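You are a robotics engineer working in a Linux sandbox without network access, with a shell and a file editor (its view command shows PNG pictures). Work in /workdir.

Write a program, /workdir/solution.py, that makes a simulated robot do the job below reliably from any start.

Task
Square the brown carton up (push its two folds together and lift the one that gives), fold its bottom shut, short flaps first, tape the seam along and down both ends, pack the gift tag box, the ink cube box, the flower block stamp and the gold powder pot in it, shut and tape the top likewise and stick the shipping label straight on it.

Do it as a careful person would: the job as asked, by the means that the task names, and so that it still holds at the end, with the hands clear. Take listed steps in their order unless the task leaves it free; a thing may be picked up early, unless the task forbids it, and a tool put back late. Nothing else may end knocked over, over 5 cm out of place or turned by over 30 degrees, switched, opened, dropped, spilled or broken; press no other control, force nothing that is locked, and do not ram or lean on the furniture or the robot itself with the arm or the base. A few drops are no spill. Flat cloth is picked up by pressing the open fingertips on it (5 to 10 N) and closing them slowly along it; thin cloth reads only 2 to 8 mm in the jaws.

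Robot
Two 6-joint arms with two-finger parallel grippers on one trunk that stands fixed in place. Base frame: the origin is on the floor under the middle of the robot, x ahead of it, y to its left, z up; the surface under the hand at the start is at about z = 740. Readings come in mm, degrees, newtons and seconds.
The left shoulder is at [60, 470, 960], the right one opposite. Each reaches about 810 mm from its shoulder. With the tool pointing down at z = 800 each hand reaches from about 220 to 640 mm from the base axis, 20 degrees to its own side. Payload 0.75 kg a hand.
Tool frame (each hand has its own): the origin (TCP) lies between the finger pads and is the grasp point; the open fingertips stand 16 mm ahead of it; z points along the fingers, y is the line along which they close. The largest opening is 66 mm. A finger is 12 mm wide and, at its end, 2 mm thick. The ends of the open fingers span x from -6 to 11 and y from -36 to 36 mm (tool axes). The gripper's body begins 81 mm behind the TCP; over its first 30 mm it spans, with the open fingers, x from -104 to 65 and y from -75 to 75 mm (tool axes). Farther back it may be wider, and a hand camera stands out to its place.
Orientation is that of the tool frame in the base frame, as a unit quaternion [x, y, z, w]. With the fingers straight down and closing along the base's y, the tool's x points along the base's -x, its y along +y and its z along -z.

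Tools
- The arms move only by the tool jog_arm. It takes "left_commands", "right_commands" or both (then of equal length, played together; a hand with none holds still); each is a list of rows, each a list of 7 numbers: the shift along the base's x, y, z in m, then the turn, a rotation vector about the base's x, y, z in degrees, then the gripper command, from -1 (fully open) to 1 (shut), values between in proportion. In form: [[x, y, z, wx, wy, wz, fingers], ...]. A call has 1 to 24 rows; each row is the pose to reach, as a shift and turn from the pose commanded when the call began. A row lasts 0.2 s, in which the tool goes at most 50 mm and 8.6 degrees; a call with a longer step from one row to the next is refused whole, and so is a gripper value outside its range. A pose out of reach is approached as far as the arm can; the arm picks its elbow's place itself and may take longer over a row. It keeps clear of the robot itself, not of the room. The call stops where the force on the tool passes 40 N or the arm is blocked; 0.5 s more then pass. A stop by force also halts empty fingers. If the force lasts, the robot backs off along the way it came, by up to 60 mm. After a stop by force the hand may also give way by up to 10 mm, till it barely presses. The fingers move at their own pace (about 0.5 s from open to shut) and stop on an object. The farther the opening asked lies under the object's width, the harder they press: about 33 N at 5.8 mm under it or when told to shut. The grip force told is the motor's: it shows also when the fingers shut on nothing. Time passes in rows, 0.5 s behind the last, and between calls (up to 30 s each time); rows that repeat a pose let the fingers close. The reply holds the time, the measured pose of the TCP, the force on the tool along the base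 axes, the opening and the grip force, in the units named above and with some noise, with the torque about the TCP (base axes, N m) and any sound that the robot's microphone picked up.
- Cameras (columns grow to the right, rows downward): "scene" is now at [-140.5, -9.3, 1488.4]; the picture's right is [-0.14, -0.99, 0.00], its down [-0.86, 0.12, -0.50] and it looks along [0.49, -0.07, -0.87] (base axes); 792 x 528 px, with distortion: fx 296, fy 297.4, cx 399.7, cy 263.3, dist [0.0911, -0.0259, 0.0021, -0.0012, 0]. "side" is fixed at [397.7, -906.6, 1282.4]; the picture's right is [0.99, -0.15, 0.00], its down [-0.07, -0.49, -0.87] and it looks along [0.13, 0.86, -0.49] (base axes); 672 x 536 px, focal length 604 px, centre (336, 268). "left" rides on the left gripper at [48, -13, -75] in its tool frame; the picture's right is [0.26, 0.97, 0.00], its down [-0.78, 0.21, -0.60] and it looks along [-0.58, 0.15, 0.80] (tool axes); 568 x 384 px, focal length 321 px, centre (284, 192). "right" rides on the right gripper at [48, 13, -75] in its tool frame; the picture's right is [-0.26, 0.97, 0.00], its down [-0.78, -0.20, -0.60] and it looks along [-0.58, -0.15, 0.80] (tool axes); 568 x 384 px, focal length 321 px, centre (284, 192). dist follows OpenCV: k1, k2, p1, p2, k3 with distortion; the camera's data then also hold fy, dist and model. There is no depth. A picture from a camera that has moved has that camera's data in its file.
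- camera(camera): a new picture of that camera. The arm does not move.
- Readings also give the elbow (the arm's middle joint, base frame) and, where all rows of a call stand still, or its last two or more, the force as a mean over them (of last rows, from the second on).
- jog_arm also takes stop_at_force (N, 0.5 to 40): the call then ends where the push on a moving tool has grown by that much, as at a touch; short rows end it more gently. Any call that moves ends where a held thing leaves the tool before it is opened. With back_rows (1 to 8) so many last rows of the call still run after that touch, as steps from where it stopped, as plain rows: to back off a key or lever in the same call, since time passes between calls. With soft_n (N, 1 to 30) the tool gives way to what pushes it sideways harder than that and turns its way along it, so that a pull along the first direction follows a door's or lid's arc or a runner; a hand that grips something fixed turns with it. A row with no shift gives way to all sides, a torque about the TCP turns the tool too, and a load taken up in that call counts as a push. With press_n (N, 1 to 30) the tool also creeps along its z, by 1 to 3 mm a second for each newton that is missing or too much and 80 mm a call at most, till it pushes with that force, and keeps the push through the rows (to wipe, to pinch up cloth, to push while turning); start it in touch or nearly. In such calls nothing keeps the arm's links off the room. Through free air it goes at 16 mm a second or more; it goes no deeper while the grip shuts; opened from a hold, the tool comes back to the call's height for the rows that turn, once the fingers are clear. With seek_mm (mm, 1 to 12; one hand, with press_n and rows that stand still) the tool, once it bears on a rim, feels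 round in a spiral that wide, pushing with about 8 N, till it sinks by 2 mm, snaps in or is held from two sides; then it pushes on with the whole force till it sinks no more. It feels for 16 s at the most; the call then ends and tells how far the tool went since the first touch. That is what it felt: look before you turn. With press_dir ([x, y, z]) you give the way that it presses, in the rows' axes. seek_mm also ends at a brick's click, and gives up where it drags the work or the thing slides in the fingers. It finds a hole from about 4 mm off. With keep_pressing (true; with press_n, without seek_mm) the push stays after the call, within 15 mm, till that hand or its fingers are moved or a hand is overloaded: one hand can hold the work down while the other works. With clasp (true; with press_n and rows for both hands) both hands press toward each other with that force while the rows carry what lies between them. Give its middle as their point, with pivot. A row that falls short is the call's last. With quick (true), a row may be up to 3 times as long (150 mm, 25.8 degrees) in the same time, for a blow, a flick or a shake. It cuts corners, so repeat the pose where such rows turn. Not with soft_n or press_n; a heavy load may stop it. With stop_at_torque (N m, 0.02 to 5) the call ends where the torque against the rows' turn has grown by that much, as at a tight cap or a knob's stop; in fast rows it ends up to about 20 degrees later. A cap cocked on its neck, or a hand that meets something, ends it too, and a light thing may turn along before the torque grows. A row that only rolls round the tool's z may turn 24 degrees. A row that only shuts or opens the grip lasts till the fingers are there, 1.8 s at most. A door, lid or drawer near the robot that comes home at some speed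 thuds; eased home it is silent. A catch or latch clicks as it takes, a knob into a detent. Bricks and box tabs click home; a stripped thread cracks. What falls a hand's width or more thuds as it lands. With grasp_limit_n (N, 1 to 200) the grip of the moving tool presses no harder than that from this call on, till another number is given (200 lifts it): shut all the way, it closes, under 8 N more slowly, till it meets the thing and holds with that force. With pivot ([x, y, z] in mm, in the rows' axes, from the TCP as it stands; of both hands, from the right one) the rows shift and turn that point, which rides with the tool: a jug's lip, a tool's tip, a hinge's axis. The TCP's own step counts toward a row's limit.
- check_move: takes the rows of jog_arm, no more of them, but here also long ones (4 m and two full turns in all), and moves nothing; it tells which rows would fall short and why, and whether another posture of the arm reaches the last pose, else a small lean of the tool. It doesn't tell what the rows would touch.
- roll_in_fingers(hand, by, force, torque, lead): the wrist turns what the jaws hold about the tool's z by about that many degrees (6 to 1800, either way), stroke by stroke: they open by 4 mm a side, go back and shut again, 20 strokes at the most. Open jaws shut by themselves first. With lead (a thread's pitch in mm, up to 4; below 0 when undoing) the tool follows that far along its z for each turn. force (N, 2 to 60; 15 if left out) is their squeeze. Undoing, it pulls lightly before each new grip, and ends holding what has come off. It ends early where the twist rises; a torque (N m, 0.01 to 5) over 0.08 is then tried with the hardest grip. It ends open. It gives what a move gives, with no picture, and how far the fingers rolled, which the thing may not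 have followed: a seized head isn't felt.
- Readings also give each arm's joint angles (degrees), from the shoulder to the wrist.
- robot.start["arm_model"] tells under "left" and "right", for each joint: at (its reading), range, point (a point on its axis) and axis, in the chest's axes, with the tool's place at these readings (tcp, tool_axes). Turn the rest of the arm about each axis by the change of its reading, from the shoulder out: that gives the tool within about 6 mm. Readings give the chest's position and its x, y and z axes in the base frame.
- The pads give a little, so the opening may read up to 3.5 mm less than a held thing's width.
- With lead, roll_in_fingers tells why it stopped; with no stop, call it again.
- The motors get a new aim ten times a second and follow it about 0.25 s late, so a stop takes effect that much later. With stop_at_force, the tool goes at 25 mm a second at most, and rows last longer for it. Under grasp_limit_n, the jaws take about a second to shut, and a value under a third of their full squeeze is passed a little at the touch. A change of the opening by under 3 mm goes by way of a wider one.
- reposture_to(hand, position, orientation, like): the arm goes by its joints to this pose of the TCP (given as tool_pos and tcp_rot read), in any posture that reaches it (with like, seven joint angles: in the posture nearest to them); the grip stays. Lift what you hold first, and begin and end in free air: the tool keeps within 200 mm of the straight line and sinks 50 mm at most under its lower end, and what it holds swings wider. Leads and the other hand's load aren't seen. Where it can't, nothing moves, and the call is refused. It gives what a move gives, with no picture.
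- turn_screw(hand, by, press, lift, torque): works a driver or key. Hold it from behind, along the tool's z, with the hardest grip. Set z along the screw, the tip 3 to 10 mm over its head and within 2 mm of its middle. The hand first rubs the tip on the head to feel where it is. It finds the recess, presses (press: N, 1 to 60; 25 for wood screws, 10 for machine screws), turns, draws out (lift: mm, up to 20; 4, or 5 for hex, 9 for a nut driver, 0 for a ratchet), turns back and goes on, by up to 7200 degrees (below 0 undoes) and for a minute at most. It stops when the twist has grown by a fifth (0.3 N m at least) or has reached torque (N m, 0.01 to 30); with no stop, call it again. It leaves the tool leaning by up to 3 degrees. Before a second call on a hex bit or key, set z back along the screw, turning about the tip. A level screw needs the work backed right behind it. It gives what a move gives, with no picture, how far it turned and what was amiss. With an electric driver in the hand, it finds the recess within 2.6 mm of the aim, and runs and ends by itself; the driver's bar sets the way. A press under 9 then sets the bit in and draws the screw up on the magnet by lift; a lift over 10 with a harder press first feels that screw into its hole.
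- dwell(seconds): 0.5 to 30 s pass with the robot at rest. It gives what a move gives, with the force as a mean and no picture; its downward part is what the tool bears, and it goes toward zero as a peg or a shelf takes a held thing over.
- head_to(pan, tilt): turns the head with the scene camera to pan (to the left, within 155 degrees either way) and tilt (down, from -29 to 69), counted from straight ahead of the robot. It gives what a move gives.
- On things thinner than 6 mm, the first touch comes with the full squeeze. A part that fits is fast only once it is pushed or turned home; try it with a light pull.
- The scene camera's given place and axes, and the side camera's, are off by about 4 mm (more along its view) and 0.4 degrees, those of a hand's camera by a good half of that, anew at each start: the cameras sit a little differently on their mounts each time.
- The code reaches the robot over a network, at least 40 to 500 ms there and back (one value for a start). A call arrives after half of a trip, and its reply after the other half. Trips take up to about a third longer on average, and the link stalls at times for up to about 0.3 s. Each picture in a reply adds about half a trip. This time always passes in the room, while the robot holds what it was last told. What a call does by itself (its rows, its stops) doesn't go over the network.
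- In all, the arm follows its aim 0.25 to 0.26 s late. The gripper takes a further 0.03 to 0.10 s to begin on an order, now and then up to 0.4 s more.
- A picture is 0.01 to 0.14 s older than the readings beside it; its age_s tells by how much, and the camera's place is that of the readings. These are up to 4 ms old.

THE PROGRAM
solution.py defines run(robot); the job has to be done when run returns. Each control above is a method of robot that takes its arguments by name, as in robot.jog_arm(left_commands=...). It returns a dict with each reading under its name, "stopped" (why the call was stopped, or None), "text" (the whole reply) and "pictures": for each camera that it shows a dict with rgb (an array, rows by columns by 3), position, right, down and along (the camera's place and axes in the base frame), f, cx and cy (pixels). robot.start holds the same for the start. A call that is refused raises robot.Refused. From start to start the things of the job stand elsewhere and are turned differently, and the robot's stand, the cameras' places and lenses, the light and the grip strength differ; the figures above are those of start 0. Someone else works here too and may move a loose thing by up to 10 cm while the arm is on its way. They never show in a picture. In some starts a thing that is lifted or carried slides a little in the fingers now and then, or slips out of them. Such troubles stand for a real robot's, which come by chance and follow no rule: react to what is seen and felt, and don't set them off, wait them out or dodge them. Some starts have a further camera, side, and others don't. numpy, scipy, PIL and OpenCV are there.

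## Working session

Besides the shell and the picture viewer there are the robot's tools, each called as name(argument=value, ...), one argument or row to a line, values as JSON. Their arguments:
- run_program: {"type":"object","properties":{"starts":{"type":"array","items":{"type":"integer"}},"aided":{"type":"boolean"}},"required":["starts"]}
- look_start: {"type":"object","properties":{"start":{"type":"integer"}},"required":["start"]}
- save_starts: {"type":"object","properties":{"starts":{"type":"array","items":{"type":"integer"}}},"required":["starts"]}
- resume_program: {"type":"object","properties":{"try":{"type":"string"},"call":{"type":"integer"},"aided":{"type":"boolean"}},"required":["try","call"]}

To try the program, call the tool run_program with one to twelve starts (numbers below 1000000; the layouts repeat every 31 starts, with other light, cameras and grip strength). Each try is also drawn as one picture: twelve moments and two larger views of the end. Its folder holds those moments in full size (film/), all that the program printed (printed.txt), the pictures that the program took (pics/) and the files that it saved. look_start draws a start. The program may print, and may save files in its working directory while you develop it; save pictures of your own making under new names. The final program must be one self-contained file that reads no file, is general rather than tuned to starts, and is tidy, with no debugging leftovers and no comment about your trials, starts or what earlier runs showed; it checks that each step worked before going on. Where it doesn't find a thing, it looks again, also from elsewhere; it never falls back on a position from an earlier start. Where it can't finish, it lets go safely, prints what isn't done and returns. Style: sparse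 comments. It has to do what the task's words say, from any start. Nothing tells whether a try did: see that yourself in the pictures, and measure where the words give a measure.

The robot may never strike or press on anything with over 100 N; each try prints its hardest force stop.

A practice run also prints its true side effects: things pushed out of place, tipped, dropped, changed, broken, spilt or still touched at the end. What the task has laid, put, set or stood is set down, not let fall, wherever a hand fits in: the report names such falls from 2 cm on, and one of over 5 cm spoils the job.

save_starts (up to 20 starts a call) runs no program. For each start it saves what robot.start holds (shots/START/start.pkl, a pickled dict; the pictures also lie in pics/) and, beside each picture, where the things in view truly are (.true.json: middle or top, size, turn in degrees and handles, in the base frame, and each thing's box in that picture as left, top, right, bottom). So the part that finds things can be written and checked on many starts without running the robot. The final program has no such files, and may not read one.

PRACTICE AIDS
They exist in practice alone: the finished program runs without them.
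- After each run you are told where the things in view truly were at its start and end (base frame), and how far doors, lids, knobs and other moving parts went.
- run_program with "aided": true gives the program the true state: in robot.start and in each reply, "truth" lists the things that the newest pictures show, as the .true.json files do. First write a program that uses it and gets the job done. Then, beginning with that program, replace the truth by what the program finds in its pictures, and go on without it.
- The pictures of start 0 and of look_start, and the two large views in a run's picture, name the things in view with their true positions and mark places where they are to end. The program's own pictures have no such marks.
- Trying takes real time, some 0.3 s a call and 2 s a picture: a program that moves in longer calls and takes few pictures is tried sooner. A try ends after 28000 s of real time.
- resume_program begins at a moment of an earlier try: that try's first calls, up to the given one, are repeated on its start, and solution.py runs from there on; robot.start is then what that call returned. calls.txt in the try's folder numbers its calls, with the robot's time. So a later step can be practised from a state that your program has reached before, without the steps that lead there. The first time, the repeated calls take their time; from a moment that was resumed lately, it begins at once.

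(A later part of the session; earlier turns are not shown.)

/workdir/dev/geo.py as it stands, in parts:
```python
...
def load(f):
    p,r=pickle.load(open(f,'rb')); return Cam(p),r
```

```bash
cd /workdir && cat src/c_space.py; cat dev/devtools.py | head -150; cat dev/full.py
```

```text
# ---------------------------------------------------------------- keeping clear

def block(pose, low, high):
    """A box given by two corners in a frame, as (frame of its middle, half sizes)."""
    low, high = vec(*low), vec(*high)
    return Pose(pose((low + high) / 2), pose.R), np.abs(high - low) / 2


def own_stand():
    """The robot's platform and the feet of its arms."""
    feet = [block(Pose(SHOULDER[h], rz(a)), (-85, -35, -130), (85, 35, 40)) for h in HANDS for a in range(0, 180, 45)]
    return [block(WORLD, (-300, -700, 600), (175, 700, 835))] + feet


def hand_balls(hand, width, cargo):
    """Balls (x, y, z, radius) in the tool frame that cover the cargo, the fingers and then the hand's body."""
    balls = [] if cargo is None else list(cargo)
    for z in (13, 4, -8, -22, -38, -55, -72):
        radius = min(2.5 + (16 - z) * 0.16, 12)
        spread = min(6 + (16 - z) * 0.3, 27) - radius
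        balls += [(1.5 + a * spread, b * (width / 2 + radius - 1), z, radius) for a in (-1, 1) for b in (-1, 1)]
    balls += [(x, y, -97, 16) for x in (-8, 10) for y in np.linspace(-61, 61, 7)]
    s = SIDE[hand]
    balls += [(52, 13 * s, -92, 15), (32, 13 * s, -100, 10), (-10, 0, -135, 29), (-5, 0, -168, 29), (0, 0, -200, 33),
              (-55, 0, -138, 17), (-88, -6, -126, 26), (-88, 6, -126, 26)]
    return np.array(balls, float)


BODY = 22


def arm_balls(arm, q, local):
    tool, _, points = chain(arm.hand, q)
    forearm = points[3] + np.linspace(0.12, 1, 9)[:, None] * (points[2] - points[3])
    return arm.base(np.r_[tool(local[:, :3]), forearm]), np.r_[local[:, 3], 38, 40, 38, np.full(6, 30.0)]


def obstacles(rig, without):
    """(name, frame, half sizes) of each block of the room and of the things."""
    return [(name, *part) for name, thing in rig.things.items() if name not in without
            for part in (thing if isinstance(thing, list) else thing.blocks())]


class Space:
    """What one arm has to keep clear of; its fingers and cargo may meet what is named in touching."""

    def __init__(self, rig, hand, without=(), touching=(), other=True, width=66, cargo=None):
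        self.hand, self.arm = hand, rig[hand]
        self.local = hand_balls(hand, width, self.arm.cargo if cargo is None else cargo)
        self.names, frames, halves = zip(*obstacles(rig, without))
        self.axes, self.middles = np.array([f.R for f in frames]), np.array([f.p @ f.R for f in frames])
        self.halves = np.array(halves)
        self.allowed = np.outer(np.isin(self.names, touching), np.arange(len(self.local) + 9) < len(self.local) - BODY)
        mate = rig[HANDS[hand == "left"]]
        self.other = arm_balls(mate, mate.q, hand_balls(mate.hand, mate.width, mate.cargo)) if other else None

    def gaps(self, q):
        """The distance to each block and to the other arm."""
        centres, radii = arm_balls(self.arm, q, self.local)
        out = np.abs(centres @ self.axes - self.middles[:, None]) - self.halves[:, None]
        gaps = np.linalg.norm(np.maximum(out, 0), axis=2) + np.minimum(out.max(2), 0) - radii
        gaps = np.where(self.allowed, 999, gaps).min(1)
        if self.other is None:
            return gaps
        return np.r_[gaps, (cdist(centres, self.other[0]) - radii[:, None] - self.other[1]).min()]

    def detour(self, q, other, rng):
        """Random joint angles near q: with the hand drawn back and up, or some joints on their way to other."""
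        if rng.random() < 0.4:
            return q + ((other - q) * rng.random(6) + rng.normal(vec(0, -12, -8, 0, 0, 0), 14)) * rng.uniform(0.2, 1)
        pose = forward(self.hand, q)
        shift = (-pose.R[:, 2] * rng.uniform(0, 90) + EZ * rng.uniform(0, 90) + rng.normal(0, 20, 3)
                 + unit(SHOULDER[self.hand] - pose.p) * rng.uniform(0, 70))
        via = inverse(self.hand, pose + shift * rng.uniform(0.3, 1), q)
        if via is not None and rng.random() < 0.4:
            via[3:] += (other - via)[3:] * rng.random(3)
        return via

    def route(self, start, goal, margin=25.0):
        """Joint angles to pass through; the margin shrinks near ends that are themselves close to something."""
        ends = [(q, self.gaps(q)) for q in (start, goal)]

        def free(a, b):
            way = joint_line(corners(a, b), 14)
            for q in way[np.argsort(-np.arange(len(way)) * 0.618 % 1)]:
                need = np.min([g - 2 + 0.15 * np.abs((q - e) * LEVER).sum() for e, g in ends], axis=0)
                if (self.gaps(q) < np.minimum(need, margin)).any():
                    return False
            return True

        if free(start, goal):
            return [goal]
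        rng = np.random.default_rng(0)
        trees = [[[start]], [[goal]]]
        for attempt in range(1500):
            if attempt % 300 == 299:
                margin = max(margin * 0.7, 8)
            side = int(len(trees[0]) > len(trees[1])) if rng.random() < 0.7 else rng.integers(2)
            path = trees[side][rng.integers(len(trees[side]))]
            via = self.detour(path[-1], (goal, start)[side], rng)
            if via is None or abs(via[4]) < 15 or room(via) < 6 or not free(path[-1], via):
                continue
            trees[side].append(path + [via])
            for mate in sorted(trees[1 - side], key=lambda p: len(p) + rng.random())[:4] + trees[1 - side][-2:]:
                if free(via, mate[-1]):
                    whole = path + [via] + mate[::-1]
                    whole = whole[::-1] if side else whole
                    short = [start]
                    while len(whole) > 1:
                        whole = whole[next(i for i in range(len(whole) - 1, 0, -1)
                                           if i == 1 or free(whole[0], whole[i])):]
                        short.append(whole[0])
                    return short[1:]
        raise Failed(f"no free way for the {self.hand} arm")


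LEVER = vec(7, 6, 5, 2, 3, 1)


def corners(a, b):
    """From joint angles a to b; where the wrist passes through straight, the other joints wait."""
    if a[4] * b[4] > 0:
        return [a, b]
    middle = a + (b - a) * a[4] / (a[4] - b[4])
    return [a] + [middle + np.eye(6)[4] * 14 * np.sign(end[4]) for end in (a, b)] + [b]


def joint_line(way, step):
    out = []
    for a, b in zip(way, way[1:]):
        count = int(max(np.abs((b - a) * LEVER).sum() / step, np.abs(b - a).max() / 8)) + 1
        out += [a + (b - a) * t for t in np.arange(1, count + 1) / count]
    return np.array(out)


def follow(hand, q, poses):
    """The joint angles along straight moves through poses, and the least room to limits and wrist flips."""
    track, least = [q], room(q)
    for a, b in zip(poses, poses[1:]):
        far, angle = a.apart(b)
        count = int(max(far / 20, angle / 8)) + 1
        for t in np.arange(1, count + 1) / count:
            q = inverse(hand, a.towards(b, t), track[-1])
            if q is None:
                return track, -1
            least = min(least, room(q), 35 - np.abs(q - track[-1]).max(), abs(q[4]) + 2)
            track.append(q)
    return track, least


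def runs(arm, poses):
    """The ways in which an arm can follow poses."""
    poses = [arm.base.inv() @ pose for pose in poses]
    found = (follow(arm.hand, q, poses) for q in postures(arm.hand, poses[0]))
    return (run for run in found if run[1] > 1)


def posture_for(rig, hand, poses):
    """The posture in which to begin a run of poses, or None; of the roomy ones, the nearest."""
    arm = rig[hand]
    rated = [(min(least, 15) - np.abs(track[0] - arm.q).sum() / 50, track[0]) for track, least in runs(arm, poses)]
    return max(rated, key=lambda r: r[0])[1] if rated else None


def travel(rig, hand, *poses, grip=None, margin=25.0):
    """Goes through free air to the first pose, in a posture that suits the poses after it."""
    arm = rig[hand]
    goal = posture_for(rig, hand, poses)
    require(goal is not None, f"the {hand} arm does not reach {np.round(poses[0].p)}")
    grip = arm.grip if grip is None else grip
    route = [arm.goal] + Space(rig, hand, width=max(arm.width, 33 * (1 - grip))).route(arm.goal, goal, margin)
    arm.trim = np.zeros(6)
    way = route[:1] + [q for a, b in zip(route, route[1:]) for q in corners(a, b)[1:]]
    for i, leg in enumerate(list(leg) for _, leg in itertools.groupby(way, lambda q: q[4] > 0)):
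        if i:
            try:
                rig.swing(hand, arm.place(leg[0]), leg[0])
            except rig.robot.Refused:
                leg.insert(0, arm.goal)
        rig.play({hand: [(q, grip, NOTHING) for q in joint_line(leg, 55)]}, 1)
    if arm.adrift or np.abs(arm.q - goal).max() > 30:
        with contextlib.suppress(rig.robot.Refused):
            rig.swing(hand, poses[0], goal)
    require(arm.pose.apart(poses[0])[0] < 35, f"the {hand} arm did not arrive")


def park(rig, *hands):
    for hand in hands:
        if rig[hand].target.apart(rest_pose(hand))[0] > 5:
            travel(rig, hand, rest_pose(hand))


# ---------------------------------------------------------------- choosing among ways

def ease(rig, hand, poses, load=None, strain=12.9, clear=12.0, without=("carton",), touching=("table",), **held):
    """How easily an arm runs through poses: 1 with room to spare, below 0 not at all."""
    best, space = -1, None
    for track, least in runs(rig[hand], poses):
        space = space or Space(rig, hand, without, touching, False, **held)
        track = track[::2] + track[-1:]
        gap = min(space.gaps(q).min() for q in track)
        torque = max(abs(weight_torque(hand, q, load)[1]) for q in track)
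        best = max(best, min(least / 12, (gap + 3) / (clear + 3), (strain - torque) / 1.2))
        if best >= 1:
            break
    return best


def easiest(rig, hand, way, styles):
    """The rating and the style of the first way that is easy for an arm, else of the easiest."""
    rated = []
    for style in styles:
        rated.append((ease(rig, hand, way(style)), style))
        if rated[-1][0] > 0.7:
            break
    return max(rated, key=lambda pair: pair[0])


def choose(options, rate, purpose):
    """The first option whose ratings all reach 1, else the one whose worst rating is best."""
    best, chosen = 0, None
    for option in options:
        least = 1
        for rating in rate(option):
            least = min(least, rating)
            if least <= best:
                break
        else:
            best, chosen = least, option
            if best == 1:
                break
    require(chosen is not None, f"there is no room {purpose}")
    return chosen


def spots(x, y, z, yaws, reach=130, step=20):
    """Level frames round a favourite place; the nearer ones and the first yaws come first."""
    offsets = np.arange(-(reach // step), reach // step + 1) * step
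    ranked = sorted((np.hypot(a, b) + 2 * abs(yaw - yaws[0]), a, b, yaw) for a in offsets for b in offsets
                    for yaw in yaws if np.hypot(a, b) <= reach)
    return [Pose((x + a, y + b, z), rz(yaw)) for _, a, b, yaw in ranked]


def footprints(rig, *without):
    """Points round the foot of all that stands on the table."""
    return np.concatenate([pose(rectangle(*half[:2], 0, 12)[:, 0])
                           for _, pose, half in obstacles(rig, ("table", "carton") + without)])


def floor_gap(points, pose, half):
    """How far a level rectangle keeps from the points."""
    out = np.abs(pose.local(points)[..., :2]) - half
    return (np.linalg.norm(np.maximum(out, 0), axis=-1) + np.minimum(out.max(-1), 0)).min(-1)


def overhang(rig, pose, half):
    """How far a level rectangle sticks out over the mat's near rim."""
    return -MAT[0] - rig.mat.local(pose(rectangle(*half, 0)[:, 0]))[:, 0].min()


# ---- development only
import pickle, json, time, base64, traceback
np.set_printoptions(precision=1, suppress=True, linewidth=170)
_T0 = time.time()
class DEV: calls=0; t=0; truth={}; n=0; robot=None
def log(*a):
    with open('log.txt', 'a') as f: print(f'[{DEV.calls} {DEV.t:.0f}s]', *a, file=f)
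_call = Rig.call
def _dcall(self, name, **args):
    try: r = _call(self, name, **args)
    except Exception as e:
        log('REFUSED', name, e); raise
    if name != 'check_move': DEV.calls += 1
    DEV.t = r.get('t', DEV.t)
    if r.get('truth') is not None: DEV.truth = {t['name'].replace('brown carton ', ''): t for t in r['truth']}
    if name != 'camera':
        for l in r['text'].split('\n'):
            k = l.split(':')[0]
            if not (k.startswith(('left_', 'right_', 'chest', 'head pan')) or k == 't' or 'joints allow' in k): log('  text:', l[:260])
    return r
Rig.call = _dcall
_upd = Arm.update
def _dupd(self, r): _upd(self, r); self.force = np.array(r[self.hand + "_contact_force"], float)
Arm.update = _dupd
def _hit(self, uv, z):
    d = self.local_rays(uv) @ self.pose.R.T
    return self.pose.p + d * ((z - self.pose.p[2]) / d[..., 2])[..., None]
View.hit = _hit
_look = Rig.look
def _dlook(self, name):
    if DRY: return
    v = _look(self, name); w = copy.copy(v); del w.smooth, w.green, w.brown
    d = dict(w.__dict__); d['pose'] = (v.pose.p, v.pose.R); d.pop('on_tool', None); d['truth'] = DEV.truth
    d['arms'] = {h: (self[h].pose.p, self[h].pose.R, self[h].width, self[h].q) for h in HANDS}
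    if self.mat is not None: d['mat'] = (self.mat.p, self.mat.R)
    pickle.dump(d, open(f'v{DEV.calls:03d}_{name}.pkl', 'wb')); cv2.imwrite(f'v{DEV.calls:03d}_{name}.jpg', v.rgb[:, :, ::-1], [1, 92])
    return v
Rig.look = _dlook
def side(rig):
    try: p = rig.call('camera', camera='side')['pictures']['side']
    except Exception: return
    cv2.imwrite(f'v{DEV.calls:03d}_side.jpg', p['rgb'][:, :, ::-1], [1, 92])
def st(rig, h):
    a = rig[h]; return f"{h[0]} p{a.pose.p} err{a.pose.p-a.target.p} {turn_of(a.pose.R@a.target.R.T)} F{a.force} w{a.width}"
def tr(*names):
    out = []
    for n, t in DEV.truth.items():
        if names and not any(k in n for k in names): continue
        out.append(f"{n}={t['now']:.0f}" if 'now' in t else f"{n}@{t.get('centre', t.get('top'))} y{t.get('yaw')} t{t.get('tilt')}")
    return '; '.join(out)
def enc(o):
    if isinstance(o, np.ndarray): return {'__a': o.tolist()}
    if isinstance(o, (np.floating, np.integer, np.bool_)): return o.item()
    if isinstance(o, dict): return {'__d': [[k, enc(v)] for k, v in o.items()]}
    if isinstance(o, tuple): return {'__t': [enc(v) for v in o]}
    if isinstance(o, list): return [enc(v) for v in o]
    if o is DEV.robot: return {'__r': 0}
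    if isinstance(o, (View, type)): return None
    if hasattr(o, '__dict__'): return {'__o': type(o).__name__, 'v': enc(o.__dict__)}
    return o
def tup(k): return tuple(map(tup,k)) if isinstance(k,list) else k
def dec(o):
    if isinstance(o, list): return [dec(v) for v in o]
    if not isinstance(o, dict): return o
    if '__a' in o: return np.array(o['__a'])
    if '__d' in o: return {tup(k): dec(v) for k, v in o['__d']}
    if '__t' in o: return tuple(dec(v) for v in o['__t'])
    if '__r' in o: return DEV.robot
    x = object.__new__(globals()[o['__o']]); x.__dict__.update(dec(o['v']))
    return x
def ckpt(name, state):
    json.dump({'calls': DEV.calls, 't': DEV.t, 'state': enc(state)}, open(f'ck_{name}.json', 'w')); log('CKPT', name, 'real', round(time.time() - _T0))
def restore(robot):
    DEV.robot = robot
    if RESUME is None: return None
    r = json.loads(RESUME); DEV.calls, DEV.t = r['calls'], r['t']; S=dec(r['state']); S['rig'].troubles=(Failed, robot.Refused, ValueError, cv2.error)
    return S
DRY=False
def er(rig,h):
    a=rig[h]; return f"{h[0]}e{a.pose.p-a.target.p} F{np.round(a.force).astype(int)}"
NAMES={(1,0):'right',(-1,0):'left',(0,1):'back',(0,-1):'front'}
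def truebox():
    """box frame from truth of the walls' flaps (Z towards the bottom)"""
    T=DEV.truth; P=[];Q=[]
    for n,q in (('brown carton',(0,-76.7,0)),('back wall',(0,76.7,0)),('left wall',(-106.7,0,0)),('right wall',(106.7,0,0))):
        if n in T: P.append(T[n]['centre']); Q.append(q)
    for e,s in (('bottom',1),('top',-1)):
        for n,q in (('front',(0,-75,46*s)),('back',(0,75,46*s)),('left',(-105,0,42*s)),('right',(105,0,42*s))):
            if f'{n} {e} flap' in T: P.append(T[f'{n} {e} flap']['pivot']); Q.append(q)
    P,Q=np.array(P,float),np.array(Q,float); u,_,v=np.linalg.svd((P-P.mean(0)).T@(Q-Q.mean(0))); R=u@np.diag([1,1,np.linalg.det(u@v)])@v
    return Pose(P.mean(0)-R@Q.mean(0),R)
FIRST,LAST=%FIRST%,%LAST%
def state(rig):
    """belief against truth"""
    box=rig.things.get('carton'); T=DEV.truth
    if isinstance(box,Flat):
        t=T.get('brown carton'); th=[T[n]['now'] for n in ('left wall','right wall') if n in T]
        return f"flat {box.pose.p[:2]} y{box.pose.yaw:.0f} a{box.angle:.0f} true {t and (t['centre'],t['yaw'])} {th}"
    if box is None: return ''
    out=f"box {box.pose.p[:2].round()} y{box.pose.yaw:.0f} s{box.shear} {[int(box.flaps[n,1]) for n in (LEFT,RIGHT,FRONT,BACK)]}"
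    if sum('flap' in k or 'wall' in k for k in T)>=3:
        B=truebox(); M=B.R.T@box.pose.R; flip=np.round(M)
        if abs(abs(np.linalg.det(flip))-1)<.1:
            fl=[]
            for n in (LEFT,RIGHT,FRONT,BACK):
                m=flip@vec(*n,1); k=f"{NAMES.get((round(m[0]),round(m[1])))} {'bottom' if m[2]>0 else 'top'} flap"; fl.append(int(T[k]['now']) if k in T else '?')
            th=[T[n]['now'] for n in ('left wall','right wall') if n in T]
            out+=f" err {box.pose.p-B.p} {turn_of(box.pose.R@(B.R@flip).T).round()} true {fl} th{round(th[0]) if th else '?'}"
        else: out+=f' LOST {B.p} {turn_of(B.R)}'
    return out
def caller():
    f=sys._getframe(2); return f'{f.f_code.co_name}:{f.f_lineno}'
import sys
_track=track; _fit=Carton.fit
def _dfit(self,*a):
    r=_fit(self,*a); DEV.q=f'q{r[1]:.2f} n{r[2]:.0f}'; return r
Carton.fit=_dfit
def track(rig,*a,**k):
    before=rig.things['carton'].pose
    try: return _track(rig,*a,**k)
    finally:
        T=DEV.truth
        if SIDEPICS: side(rig); DEV.truth={**DEV.truth,**T}
        log(caller(),DEV.q,f"d{before.apart(rig.things['carton'].pose)[0]:.0f}",state(rig)); mark(rig)
def mark(rig):
    json.dump({'calls':DEV.calls,'t':DEV.t,'state':enc({'rig':rig,'next':DEV.step})},open(f'ck_t{DEV.calls}.json','w'))
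def peek(rig,*a):
    side(rig); T=DEV.truth; rig.look('scene'); DEV.truth={**T,**DEV.truth}; log(*a,state(rig),er(rig,'left'),er(rig,'right'))
DEV.step=0
def prepare(rig): rig.heard=''
_ffind=Flat.find
def _dffind(self,views,*a):
    ok=_ffind(self,views,*a); 
    if DEV.rig.things.get('carton') is self:
        T=DEV.truth
        if SIDEPICS: side(DEV.rig); DEV.truth={**DEV.truth,**T}
        log(caller(),ok,state(DEV.rig))
        if ok and 'genexpr' in caller(): mark(DEV.rig)
    return ok
Flat.find=_dffind
_tfind=Thing.find
def _dtfind(self,views,*a):
    before=self.pose; ok=_tfind(self,views,*a); t=DEV.truth.get({'tape gun':'teal tape gun'}.get(self.name,self.name))
    if before is not None or not ok:
        log(caller(),self.name,ok,self.pose and (self.pose(93.5,17.5,0) if isinstance(self,Gun) else self.pose.p)[:2],self.pose and round(self.pose.yaw),before and f'd{before.apart(self.pose)[0]:.0f}','true',t and (t['centre'],t['yaw']))
    return ok
Thing.find=_dtfind
_choose=choose
def choose(options,rate,purpose):
    c=_choose(options,rate,purpose); r=min(rate(c))
    if r<0.8: log('choose',purpose,round(r,1))
    return c
SIDEPICS=%SIDE%
MAXC=%MAXC%
_mcall=Rig.call
class Enough(Exception): pass
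def _gcall(self,name,**a):
    if DEV.calls>MAXC: raise Enough()
    return _mcall(self,name,**a)
Rig.call=_gcall
def logged(step,name):
    def f(rig):
        try: return step(rig)
        except rig.troubles as e:
            log('FAILED',name,e,[f'{f.name}:{f.lineno}' for f in traceback.extract_tb(e.__traceback__)][1:],er(rig,'left'),er(rig,'right')); side(rig); rig.look('scene'); log(state(rig)); raise
    return f
recover=logged(recover,'recover')
_hold=check_hold
def check_hold(rig):
    h=rig['right'].hold; _hold(rig); d=h.inv()@rig['right'].hold; T=DEV.truth.get('teal tape gun'); G=rig['right'].pose@rig['right'].hold.inv()
    log('hold',d.p,turn_of(d.R),'tilt',np.degrees(np.arccos(G.R[2,2])).round(1),T and T['tilt'])
_cover=tape_tint
def tape_tint(*a):
    c=_cover(*a); log('cover' if len(a[2])>9 else 'wall',len(c),np.sort(c*100).astype(int)[:5])
    if len(a[2])<9: side(DEV.rig)
    return c
_move=Rig.move
def _dmove(self,*a,**k):
    r=_move(self,*a,**k); f=sys._getframe(1)
    if f.f_code.co_name=='roll' and k.get('speed',25)<6:
        arm=self['right']; U=self.things['carton'].pose; log('   roller',(U.local(arm.target(arm.contact))-EZ*TOP)[[0,2]],(U.local(arm.pose(arm.contact))-EZ*TOP)[[0,2]])
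    return r
Rig.move=_dmove
def run(robot):
    S=restore(robot); rig=DEV.rig=S['rig'] if S else Rig(robot); first=FIRST or (S['next'] if S else 0)
    if S: prepare(rig)
    for i in range(first,min(LAST+1,len(STEPS))):
        name,step=STEPS[i]; DEV.step=i
        try: attempt(rig,logged(step,name))
        except rig.troubles as e:
            log('GAVE UP',name); let_go(rig); side(rig); rig.look('scene'); log(state(rig)); return
        log('DONE',i,name,'real',round(time.time()-_T0)); json.dump({'calls':DEV.calls,'t':DEV.t,'state':enc({'rig':rig,'next':i+1})},open(f'ck_{i}.json','w'))
```

```bash
cd /workdir && grep -E "heard" runs/080_start*/log.txt runs/076_start*/log.txt | grep -v "rip" | grep -v "heard: snap" | cut -c1-150; ls runs/080_start215 | grep -E "v(18|19|20)" ; ls runs/080_start220 | grep -E "v4[5-7]"; ls runs/080_start216 | grep -E "v4[1-4]"; sed -n 458,463p runs/080_start220/calls.txt | cut -c1-250; sed -n 414,423p runs/080_start216/calls.txt | cut -c1-250; grep -n -B6 -A8 FAILED runs/076_start203/log.txt | tail -22 | cut -c1-220
```

```text
runs/080_start216/log.txt:[420 971s]   text: heard: thud, thud
v185_scene.jpg
v185_scene.pkl
v186_scene.jpg
v186_scene.pkl
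v187_side.jpg
v190_side.jpg
v191_scene.jpg
v191_scene.pkl
v197_scene.jpg
v197_scene.pkl
v198_left.jpg
v198_left.pkl
v199_right.jpg
v199_right.pkl
v451_scene.jpg
v451_scene.pkl
v452_scene.jpg
v452_scene.pkl
v453_side.jpg
v458_scene.jpg
v458_scene.pkl
v462_side.jpg
v463_scene.jpg
v463_scene.pkl
v473_scene.jpg
v473_scene.pkl
v474_scene.jpg
v474_scene.pkl
v475_side.jpg
v476_scene.jpg
v476_scene.pkl
v413_right.jpg
v413_right.pkl
v414_scene.jpg
v414_scene.pkl
v422_side.jpg
v423_scene.jpg
v423_scene.pkl
v433_scene.jpg
v433_scene.pkl
v434_scene.jpg
v434_scene.pkl
v436_right.jpg
v436_right.pkl
v438_right.jpg
v438_right.pkl
v440_right.jpg
v440_right.pkl
v443_scene.jpg
v443_scene.pkl
v445_side.jpg
v446_scene.jpg
v446_scene.pkl
458 1053.5 s camera
459 1059.3 s jog_arm
460 1060.7 s jog_arm
461 1061.5 s jog_arm
462 1061.5 s camera
463 1061.7 s camera
414 954.3 s camera
415 957.5 s jog_arm
416 959.1 s jog_arm
417 960.9 s jog_arm
418 963.5 s jog_arm
419 968.9 s jog_arm
420 971.3 s jog_arm
421 972.1 s jog_arm
422 972.2 s camera
423 972.3 s camera
76-[319 789s] pack_goods:2404 flower block stamp True [569.5 374.6] -83 d89 true None
77-[319 789s] pack_goods:2404 gold powder pot True [411.9 398.1] 10 d0 true None
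78-[322 797s] <genexpr>:1499 flower block stamp True [569.5 376.2] -83 d2 true None
79-[331 818s] stow:2375 q0.66 n273 d0 box [400.  48.] y-103 s0 [-54, -54, -51, -42]
80-[338 830s] pack_goods:2404 gold powder pot True [411.9 398.1] -4 d0 true None
81-[341 836s] <genexpr>:1499 gold powder pot True [411.9 398.1] -12 d0 true None
--
113-[463 1126s] cover 38 [53 54 54 55 55]
114-[463 1126s] wall 5 [31 33 36 36 38]
115-[464 1126s] DONE 10 tape the top real 1964
116-[469 1139s] clear_gun_place:2150 q0.49 n114 d9 box [482. -31.] y-41 s0 [90, 90, 90, 90]
117-[472 1147s] clear_gun_place:2150 q0.51 n97 d10 box [500.  22.] y-40 s0 [90, 90, 90, 90]
118-[476 1157s]   text: stopped in row 4 (right hand): the held thing left the tool; the commanded pose is now the measured one
119:[476 1157s] FAILED put the gun back a move was stopped: stopped in row 4 (right hand): the held thing left the tool; the commanded pose is now the measured one ['return_gun:2162', 'put_down:1515', 'go:399', '_dmove:2
120-[478 1157s] box [500.  22.] y-40 s0 [90, 90, 90, 90]
121-[488 1182s] recover:2550 q0.43 n142 d2 box [498.  20.] y-41 s0 [90, 90, 90, 90]
122-[489 1182s] <genexpr>:1471 tape gun True [ 432.3 -194.3] 14 d34 true None
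123-[494 1194s] <genexpr>:1499 tape gun True [ 431.  -193.6] 14 d1 true None
124-[504 1214s] DONE 11 put the gun back real 2094
125-[510 1232s] carry:2205 q0.50 n140 d2 box [499.  21.] y-41 s0 [90, 90, 90, 90]
126-[516 1242s] shift:2224 q0.50 n164 d6 box [444.  52.] y-70 s0 [90, 90, 90, 90]
127-[516 1242s] DONE 12 bring the carton to the label real 2136
```

```bash
cd /workdir && cat > dev/mont.py <<'E'
import sys,cv2,numpy as np
ims=[cv2.imread(f) for f in sys.argv[2:]]
ims=[cv2.resize(i,(640,int(640*i.shape[0]/i.shape[1]))) for i in ims if i is not None]
h=max(i.shape[0] for i in ims); ims=[cv2.copyMakeBorder(i,0,h-i.shape[0],0,0,0) for i in ims]
while len(ims)%2: ims.append(np.zeros_like(ims[0]))
cv2.imwrite(sys.argv[1],np.vstack([np.hstack(ims[i:i+2]) for i in range(0,len(ims),2)]))
E
python3 dev/mont.py /tmp/m1.png runs/080_start215/v190_side.jpg runs/080_start215/v191_scene.jpg runs/080_start220/v462_side.jpg runs/080_start220/v463_scene.jpg runs/080_start216/v422_side.jpg runs/080_start216/v423_scene.jpg
```

```text
(no output)
```

View /tmp/m1.png

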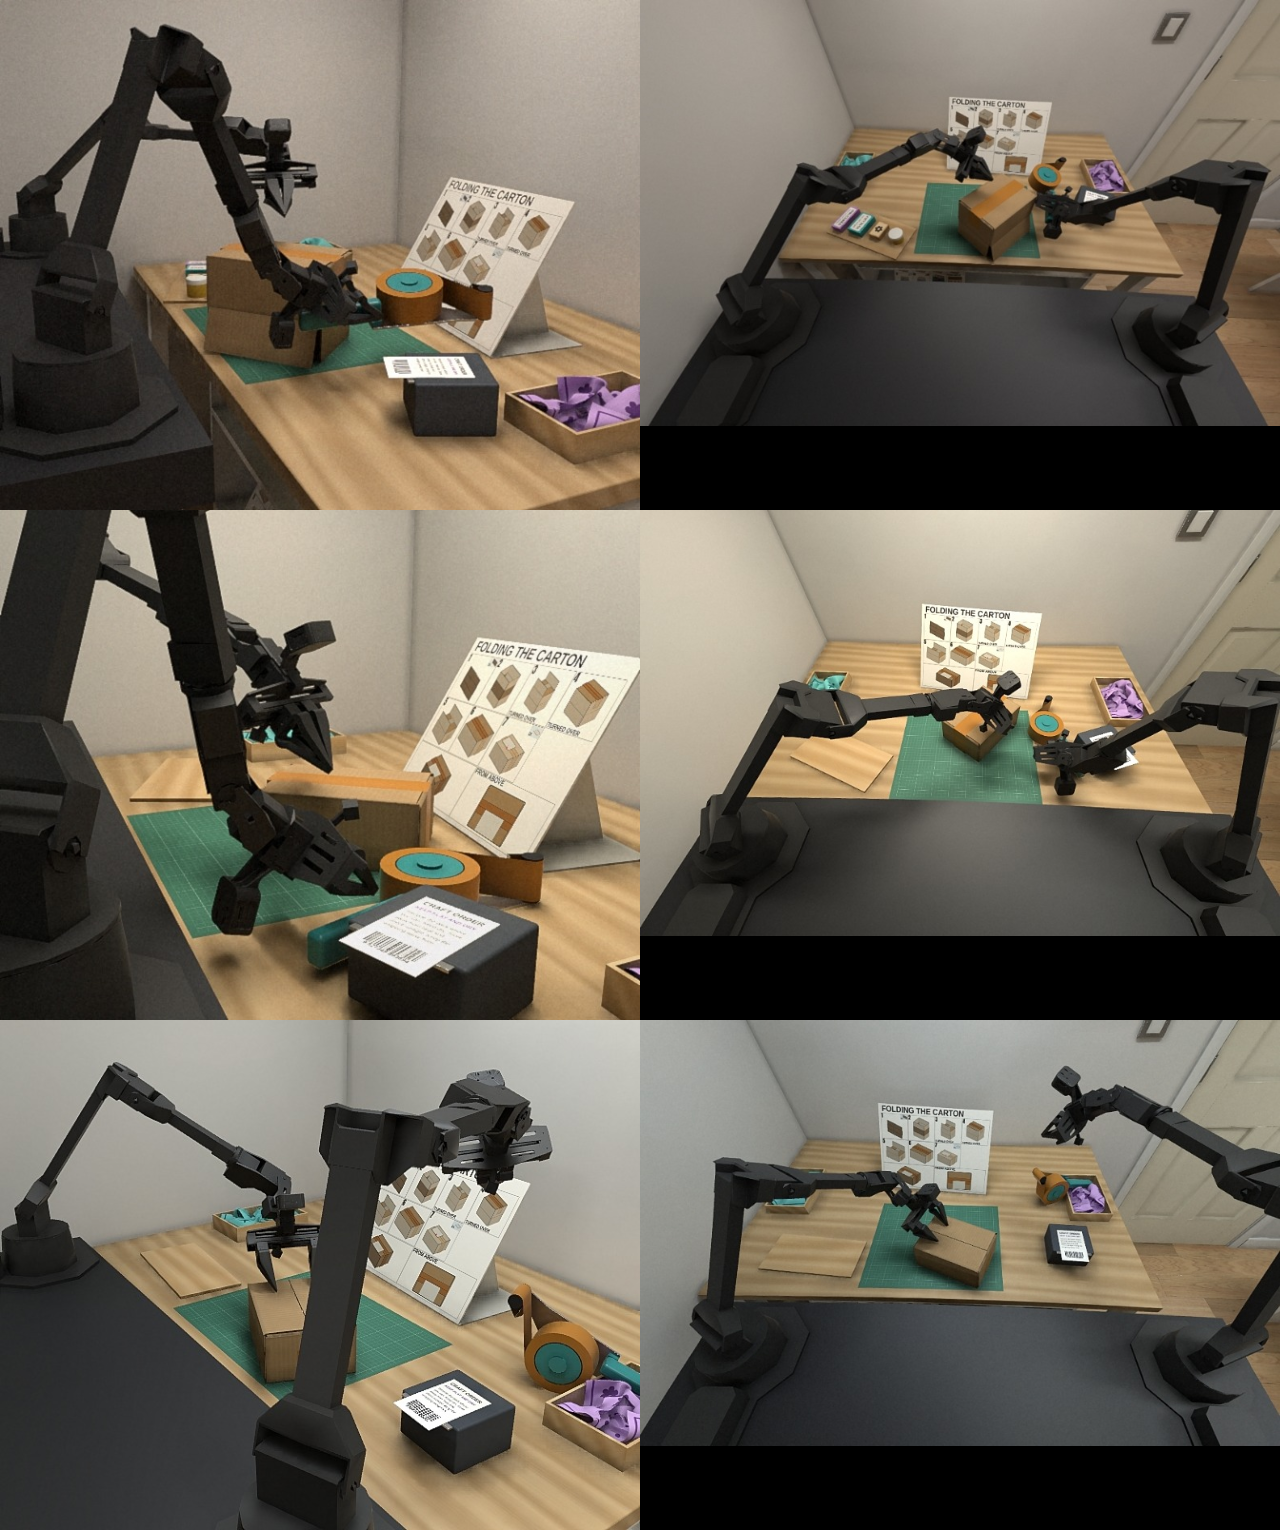

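```bash
cd /workdir && ls runs/076_start203 | grep -E "v4[67].*jpg"; python3 dev/mont.py /tmp/m1.png runs/080_start220/v453_side.jpg runs/080_start220/v458_scene.jpg runs/076_start203/v464_side.jpg runs/076_start203/v472_scene.jpg runs/076_start203/v477_side.jpg runs/076_start203/v478_scene.jpg; python3 - <<'E'
import pickle,numpy as np
for f in ['080_start220/v451_scene','080_start220/v458_scene','080_start220/v463_scene','076_start203/v472_scene','076_start203/v478_scene','080_start221/'+'x']:
    try: d=pickle.load(open(f'/workdir/runs/{f}.pkl','rb'))
    except Exception as e: continue
    print(f,d['arms']['right'][0].round(),d['arms']['right'][2])
E
grep -h "hold" runs/080_start220/log.txt runs/076_start203/log.txt
```

```text
v462_scene.jpg
v463_scene.jpg
v464_side.jpg
v469_scene.jpg
v472_scene.jpg
v477_side.jpg
v478_scene.jpg
080_start220/v451_scene [ 426. -319. 1064.] 21.8
080_start220/v458_scene [ 424. -320. 1063.] 21.8
080_start220/v463_scene [ 401. -247.  783.] 0.0
076_start203/v472_scene [ 424. -321. 1063.] 21.8
076_start203/v478_scene [ 390. -199.  795.] 0.0
[192 473s] hold [-0.  0. -0.] [0.  2.1 0. ] tilt 91.7 None
[427 980s] hold [ 0.1 -0.   0.1] [0.  2.6 0. ] tilt 92.3 None
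[179 468s] hold [ 1.5 -0.   1.1] [-0.   8.4  0. ] tilt 97.9 None
[184 479s] hold [0. 0. 0.] [ 0. -0.  0.] tilt 89.6 None
[437 1058s] hold [-0.  0.  0.] [-0.   1.8 -0. ] tilt 91.4 None
```

View /tmp/m1.png

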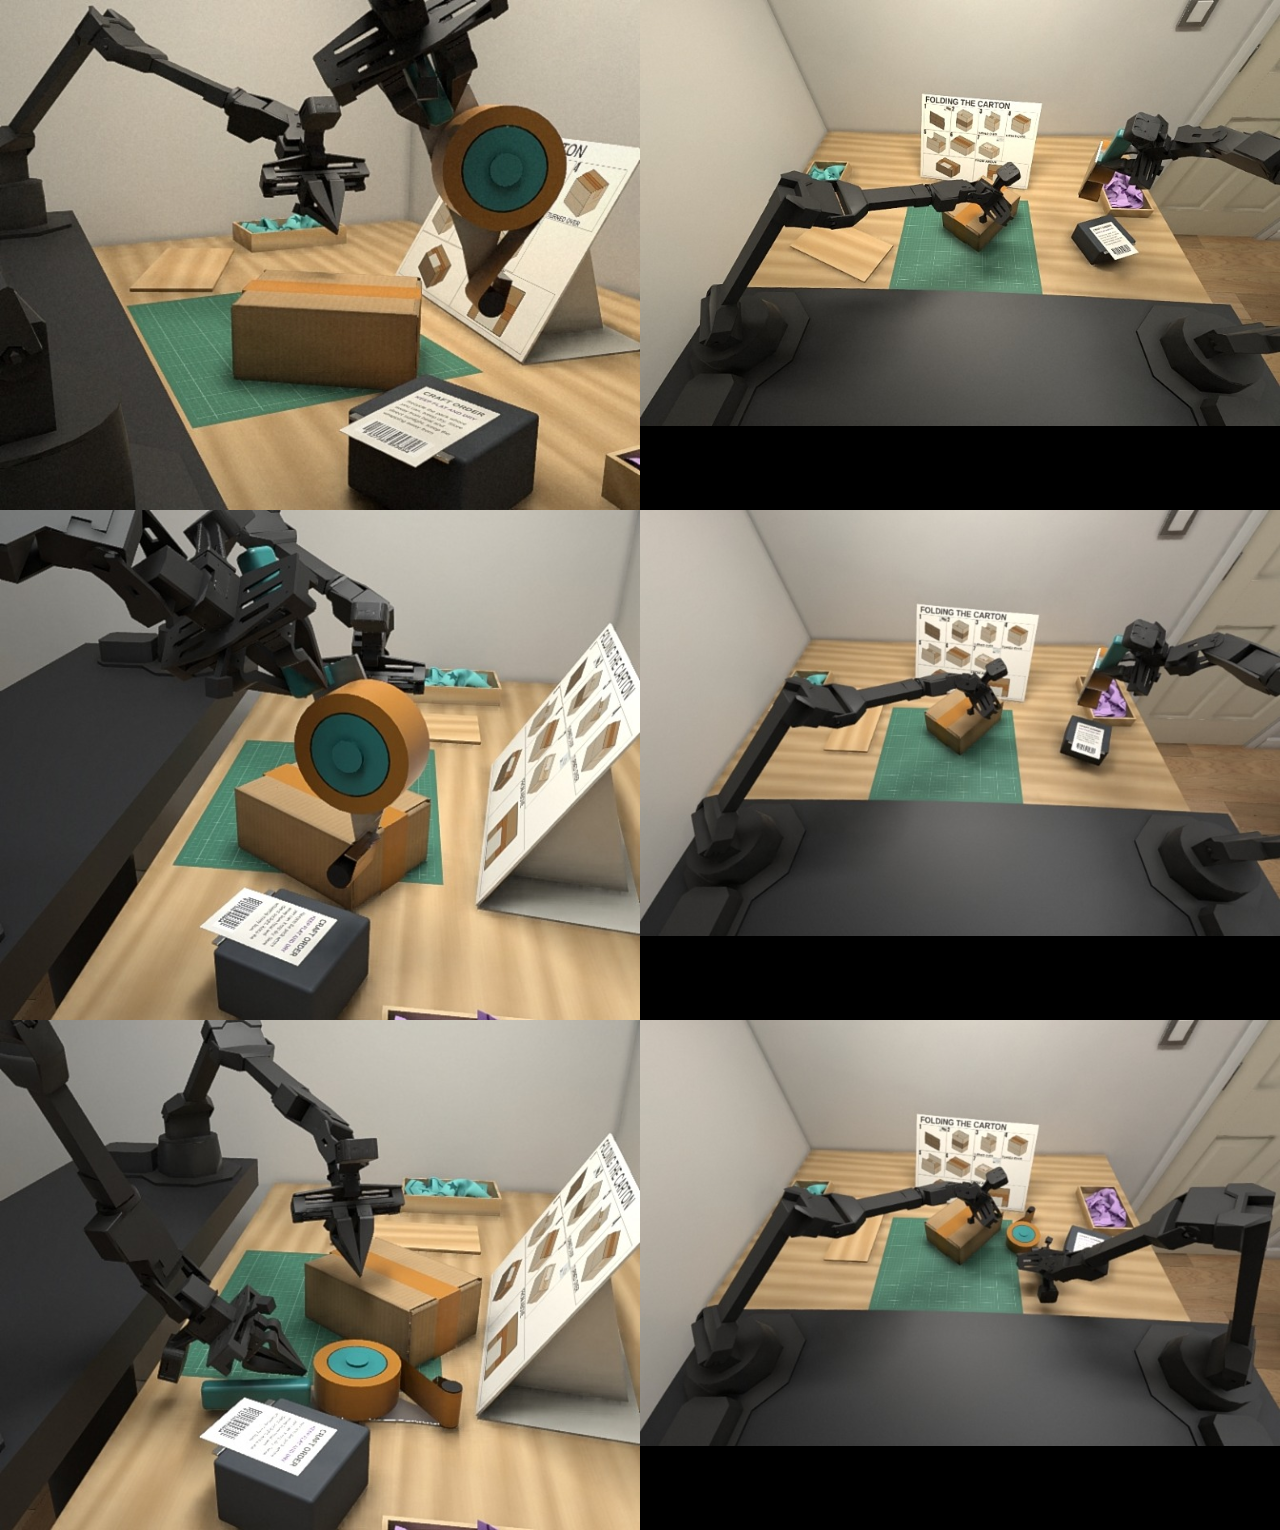

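```bash
cd /workdir && grep -l "DONE 4\|DONE 10" runs/*/log.txt | wc -l; grep -l "DONE 10" runs/*/log.txt | wc -l;  grep -H "FAILED" runs/*/log.txt | grep -E "left the tool|slipped" | sed -E 's/a move was stopped: stopped in //; s/the commanded pose is now the measured one//; s/runs.//; s/log.txt//' | cut -c1-170; grep -H "thud" runs/0[5-9]*/log.txt | cut -c1-100; cat src/j_pack.py | sed -n 130,248p
```

```text
74
61
069_start2/:[167 403s] FAILED tape the bottom row 8 (right hand): the held thing left the tool;  ['tape_seam:2007', 'go:391', 'move:357', 'play:388'] le[0.1 0.5 0.6] F[-2
070_start33/:[237 596s] FAILED pack the goods row 6 (left hand): the held thing left the tool;  ['pack_goods:2355', 'take_good:2299', 'go:392', 'move:358', 'play:389'] le
070_start43/:[404 991s] FAILED tape the top row 9 (right hand): the held thing left the tool;  ['tape_seam:2080', 'go:392', 'move:358', 'play:389'] le[0.9 0.1 0.8] F[-1  
071_start36/:[291 717s] FAILED pack the goods row 6 (left hand): the held thing left the tool;  ['pack_goods:2382', 'take_good:2326', 'go:399', 'move:361', 'play:392'] le
071_start74/:[285 691s] FAILED pack the goods row 6 (left hand): the held thing left the tool;  ['pack_goods:2382', 'take_good:2326', 'go:399', 'move:361', 'play:392'] le
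071_start89/:[312 772s] FAILED pack the goods row 9 (left hand): the held thing left the tool;  ['pack_goods:2383', 'stow:2348', 'travel:932', 'play:392'] le[ 0.  -0.1  0
072_start105/:[665 2385s] FAILED pack the goods row 6 (left hand): the held thing left the tool;  ['pack_goods:2393', 'take_good:2337', 'go:399', 'move:361', 'play:392'] 
076_start203/:[476 1157s] FAILED put the gun back row 4 (right hand): the held thing left the tool;  ['return_gun:2162', 'put_down:1515', 'go:399', '_dmove:2779', 'move:3
080_start214/:[392 898s] FAILED tape the top row 9 (right hand): the held thing left the tool;  ['tape_seam:2129', 'go:399', '_dmove:2805', 'move:361', 'play:392'] le[-0.
080_start216/:[421 972s] FAILED tape the top row 1 (right hand): the held thing left the tool;  ['tape_seam:2132', 'drag_to_site:2053', 'go:399', '_dmove:2805', 'move:361
080_start220/:[461 1062s] FAILED put the gun back row 1 (right hand): the held thing left the tool;  ['return_gun:2173', 'put_down:1520', 'go:399', '_dmove:2805', 'move:3
runs/071_start89/log.txt:[312 772s]   text: heard: thud
runs/080_start216/log.txt:[420 971s]   text: heard: thud, thud
def lowering(U, good):
    """A thing's poses on its way down to its place in the carton."""
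    x, y, yaw = PLACES[good.name][:3]
    inner, end = (Pose((*U(a, b, 0)[:2], TABLE + 2 * CARD), U.R @ rz(yaw)) for a, b in ((0.8 * x, 0.75 * y), (x, y)))
    return [inner + EZ * 110, inner + EZ * 68, end + EZ * 42, end + EZ * 12, end]


def holding(good, less, lean=0):
    """The hand's pose on a thing, by some degrees less steep than it likes best and leaning sideways."""
    *_, pitch, _, off = PLACES[good.name]
    return tip_at((off, 0, good.top - 15), rx(lean) @ aim(0, pitch - less))


def grips(good, stowing):
    """Ways to take a thing: by how much it is turned in the hand, and the hand's slopes."""
    away = heading(good.pose.p - SHOULDER["left"]) - good.pose.yaw
    turns = sorted((0, 180), key=lambda a: abs(wrap(a - away)))
    if good.round:
        turns = [away + a for a in (0, 30, -30, 60, -60, 90, -90)]
    slopes = ((0, 0), (8, 0), (-8, 0), (0, 8), (0, -8), (8, 8), (8, -8), (16, 0), (-16, 0), (24, 0), (8, 16), (8, -16))
    return [(a, less, lean) for less, lean in slopes for a in turns if not stowing or less in PLACES[good.name][4]]


def stowing_ease(rig, U, good, less):
    return ease(rig, "left", [pose @ holding(good, less) for pose in lowering(U, good)], strain=13.6, clear=0,
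                without=(good.name, "carton"), width=good.size[1])


def grip_ease(rig, good, way, stowing):
    turned, less, lean = way
    grip, width = good.pose @ Pose(NOTHING, rz(turned)) @ holding(good, less, lean), good.size[1]
    yield 1.2 - abs(lean) / 25
    yield ease(rig, "left", [grip + EZ * 60, grip], strain=13.8, clear=2, without=(good.name,),
               touching=("table", "board"), width=min(66, width + 16))
    if stowing:
        yield stowing_ease(rig, rig.things["carton"].pose, good, less)


def take_good(rig, good, stowing=True):
    arm, (length, width, height), chosen = rig["left"], good.size, []

    def plan():
        chosen[:] = choose(grips(good, stowing), lambda way: grip_ease(rig, good, way, stowing),
                           f"to grip the {good.name}")
        grip = Pose(NOTHING, rz(chosen[0])) @ holding(good, *chosen[1:])
        return [grip + EZ * 60, grip]

    above, grip = close_in(rig, "left", good, plan, opening(min(66, width + 16)))
    rig.go("left", above - EZ * 25)
    rig.settle("left", within=1)
    rig.go("left", grip, speed=12)
    rig.jaws("left", SHUT)
    require(abs(arm.width - width) < 7, f"the {good.name} was not gripped")
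    good.pose = good.pose @ Pose(NOTHING, rz(chosen[0]))
    arm.held, arm.hold = rig.things.pop(good.name), holding(good, chosen[1])
    arm.cargo = np.array([(*arm.hold.local((s, 0, height / 2)), width / 2)
                          for s in np.linspace(-0.5, 0.5, 4) * (length - width)])
    rig.go("left", grip + EZ * 70, speed=15)


def fetch(rig, good):
    """Moves a thing that no single hold can both take and stow to a free place on the table."""
    take_good(rig, good, False)
    arm, half = rig["left"], good.size[:2] / 2
    feet = np.concatenate([pose(rectangle(*size[:2], 0, 12)[:, 0]) for _, pose, size in obstacles(rig, ("table",))])

    def rate(place):
        yield floor_gap(feet, place, half) / 45
        yield ease(rig, "left", [place @ arm.hold + EZ * 80, place @ arm.hold], without=())

    place = choose(spots(480, 250, TABLE, (-30, -60, 0), 240, 30), rate, f"to set the {good.name} down")
    put_down(rig, "left", place, opening(min(66, good.size[1] + 16)))
    good.z = TABLE


def stow(rig):
    """Sets what the left hand holds on the carton's floor."""
    box, arm = rig.things["carton"], rig["left"]
    good, width = arm.held, arm.held.size[1]
    travel(rig, "left", *[pose @ arm.hold for pose in lowering(box.pose, good)], margin=15)
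    way = lowering(track(rig).pose, good)
    rig.go("left", *[pose @ arm.hold for pose in way[:-1]], speed=12)
    rig.settle("left", within=1)
    rig.go("left", way[-1] @ arm.hold, speed=5)
    require(arm.width > width - 8, f"the {good.name} slipped out")
    require(arm.pose.p[2] - arm.target.p[2] < 12, f"the {good.name} did not reach the carton's floor")
    rig.jaws("left", opening(width + 7))
    good.pose, good.z, good.packed = way[-1], way[-1].p[2], True
    rig.things[good.name] = arm.release()
    rig.go("left", way[-1] @ arm.hold + EZ * 25, way[0] @ arm.hold + EZ * 10, speed=15)


def next_good(rig, waiting):
    """The first that is easy to pack, else the easiest; and whether one hold does for taking and stowing it."""
    rated = []
    for good in waiting:
        rated.append((max(min(grip_ease(rig, good, way, True)) for way in grips(good, True)[:35]), good))
        if rated[-1][0] > 0.55:
            break
    rating, good = max(rated, key=lambda pair: pair[0])
    return good, rating > 0.2


def pack_goods(rig):
    if rig["left"].held is not None:
        stow(rig)
    while waiting := [rig.things[name] for name in PLACES if not rig.things[name].packed]:
        views = [rig.look("scene")]
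        for good in waiting:
            good.find(views, good.pose.p, 120)
        good, directly = next_good(rig, waiting)
        if not directly:
            fetch(rig, good)
        take_good(rig, good)
        stow(rig)
    for name in PLACES:
        del rig.things[name]
```

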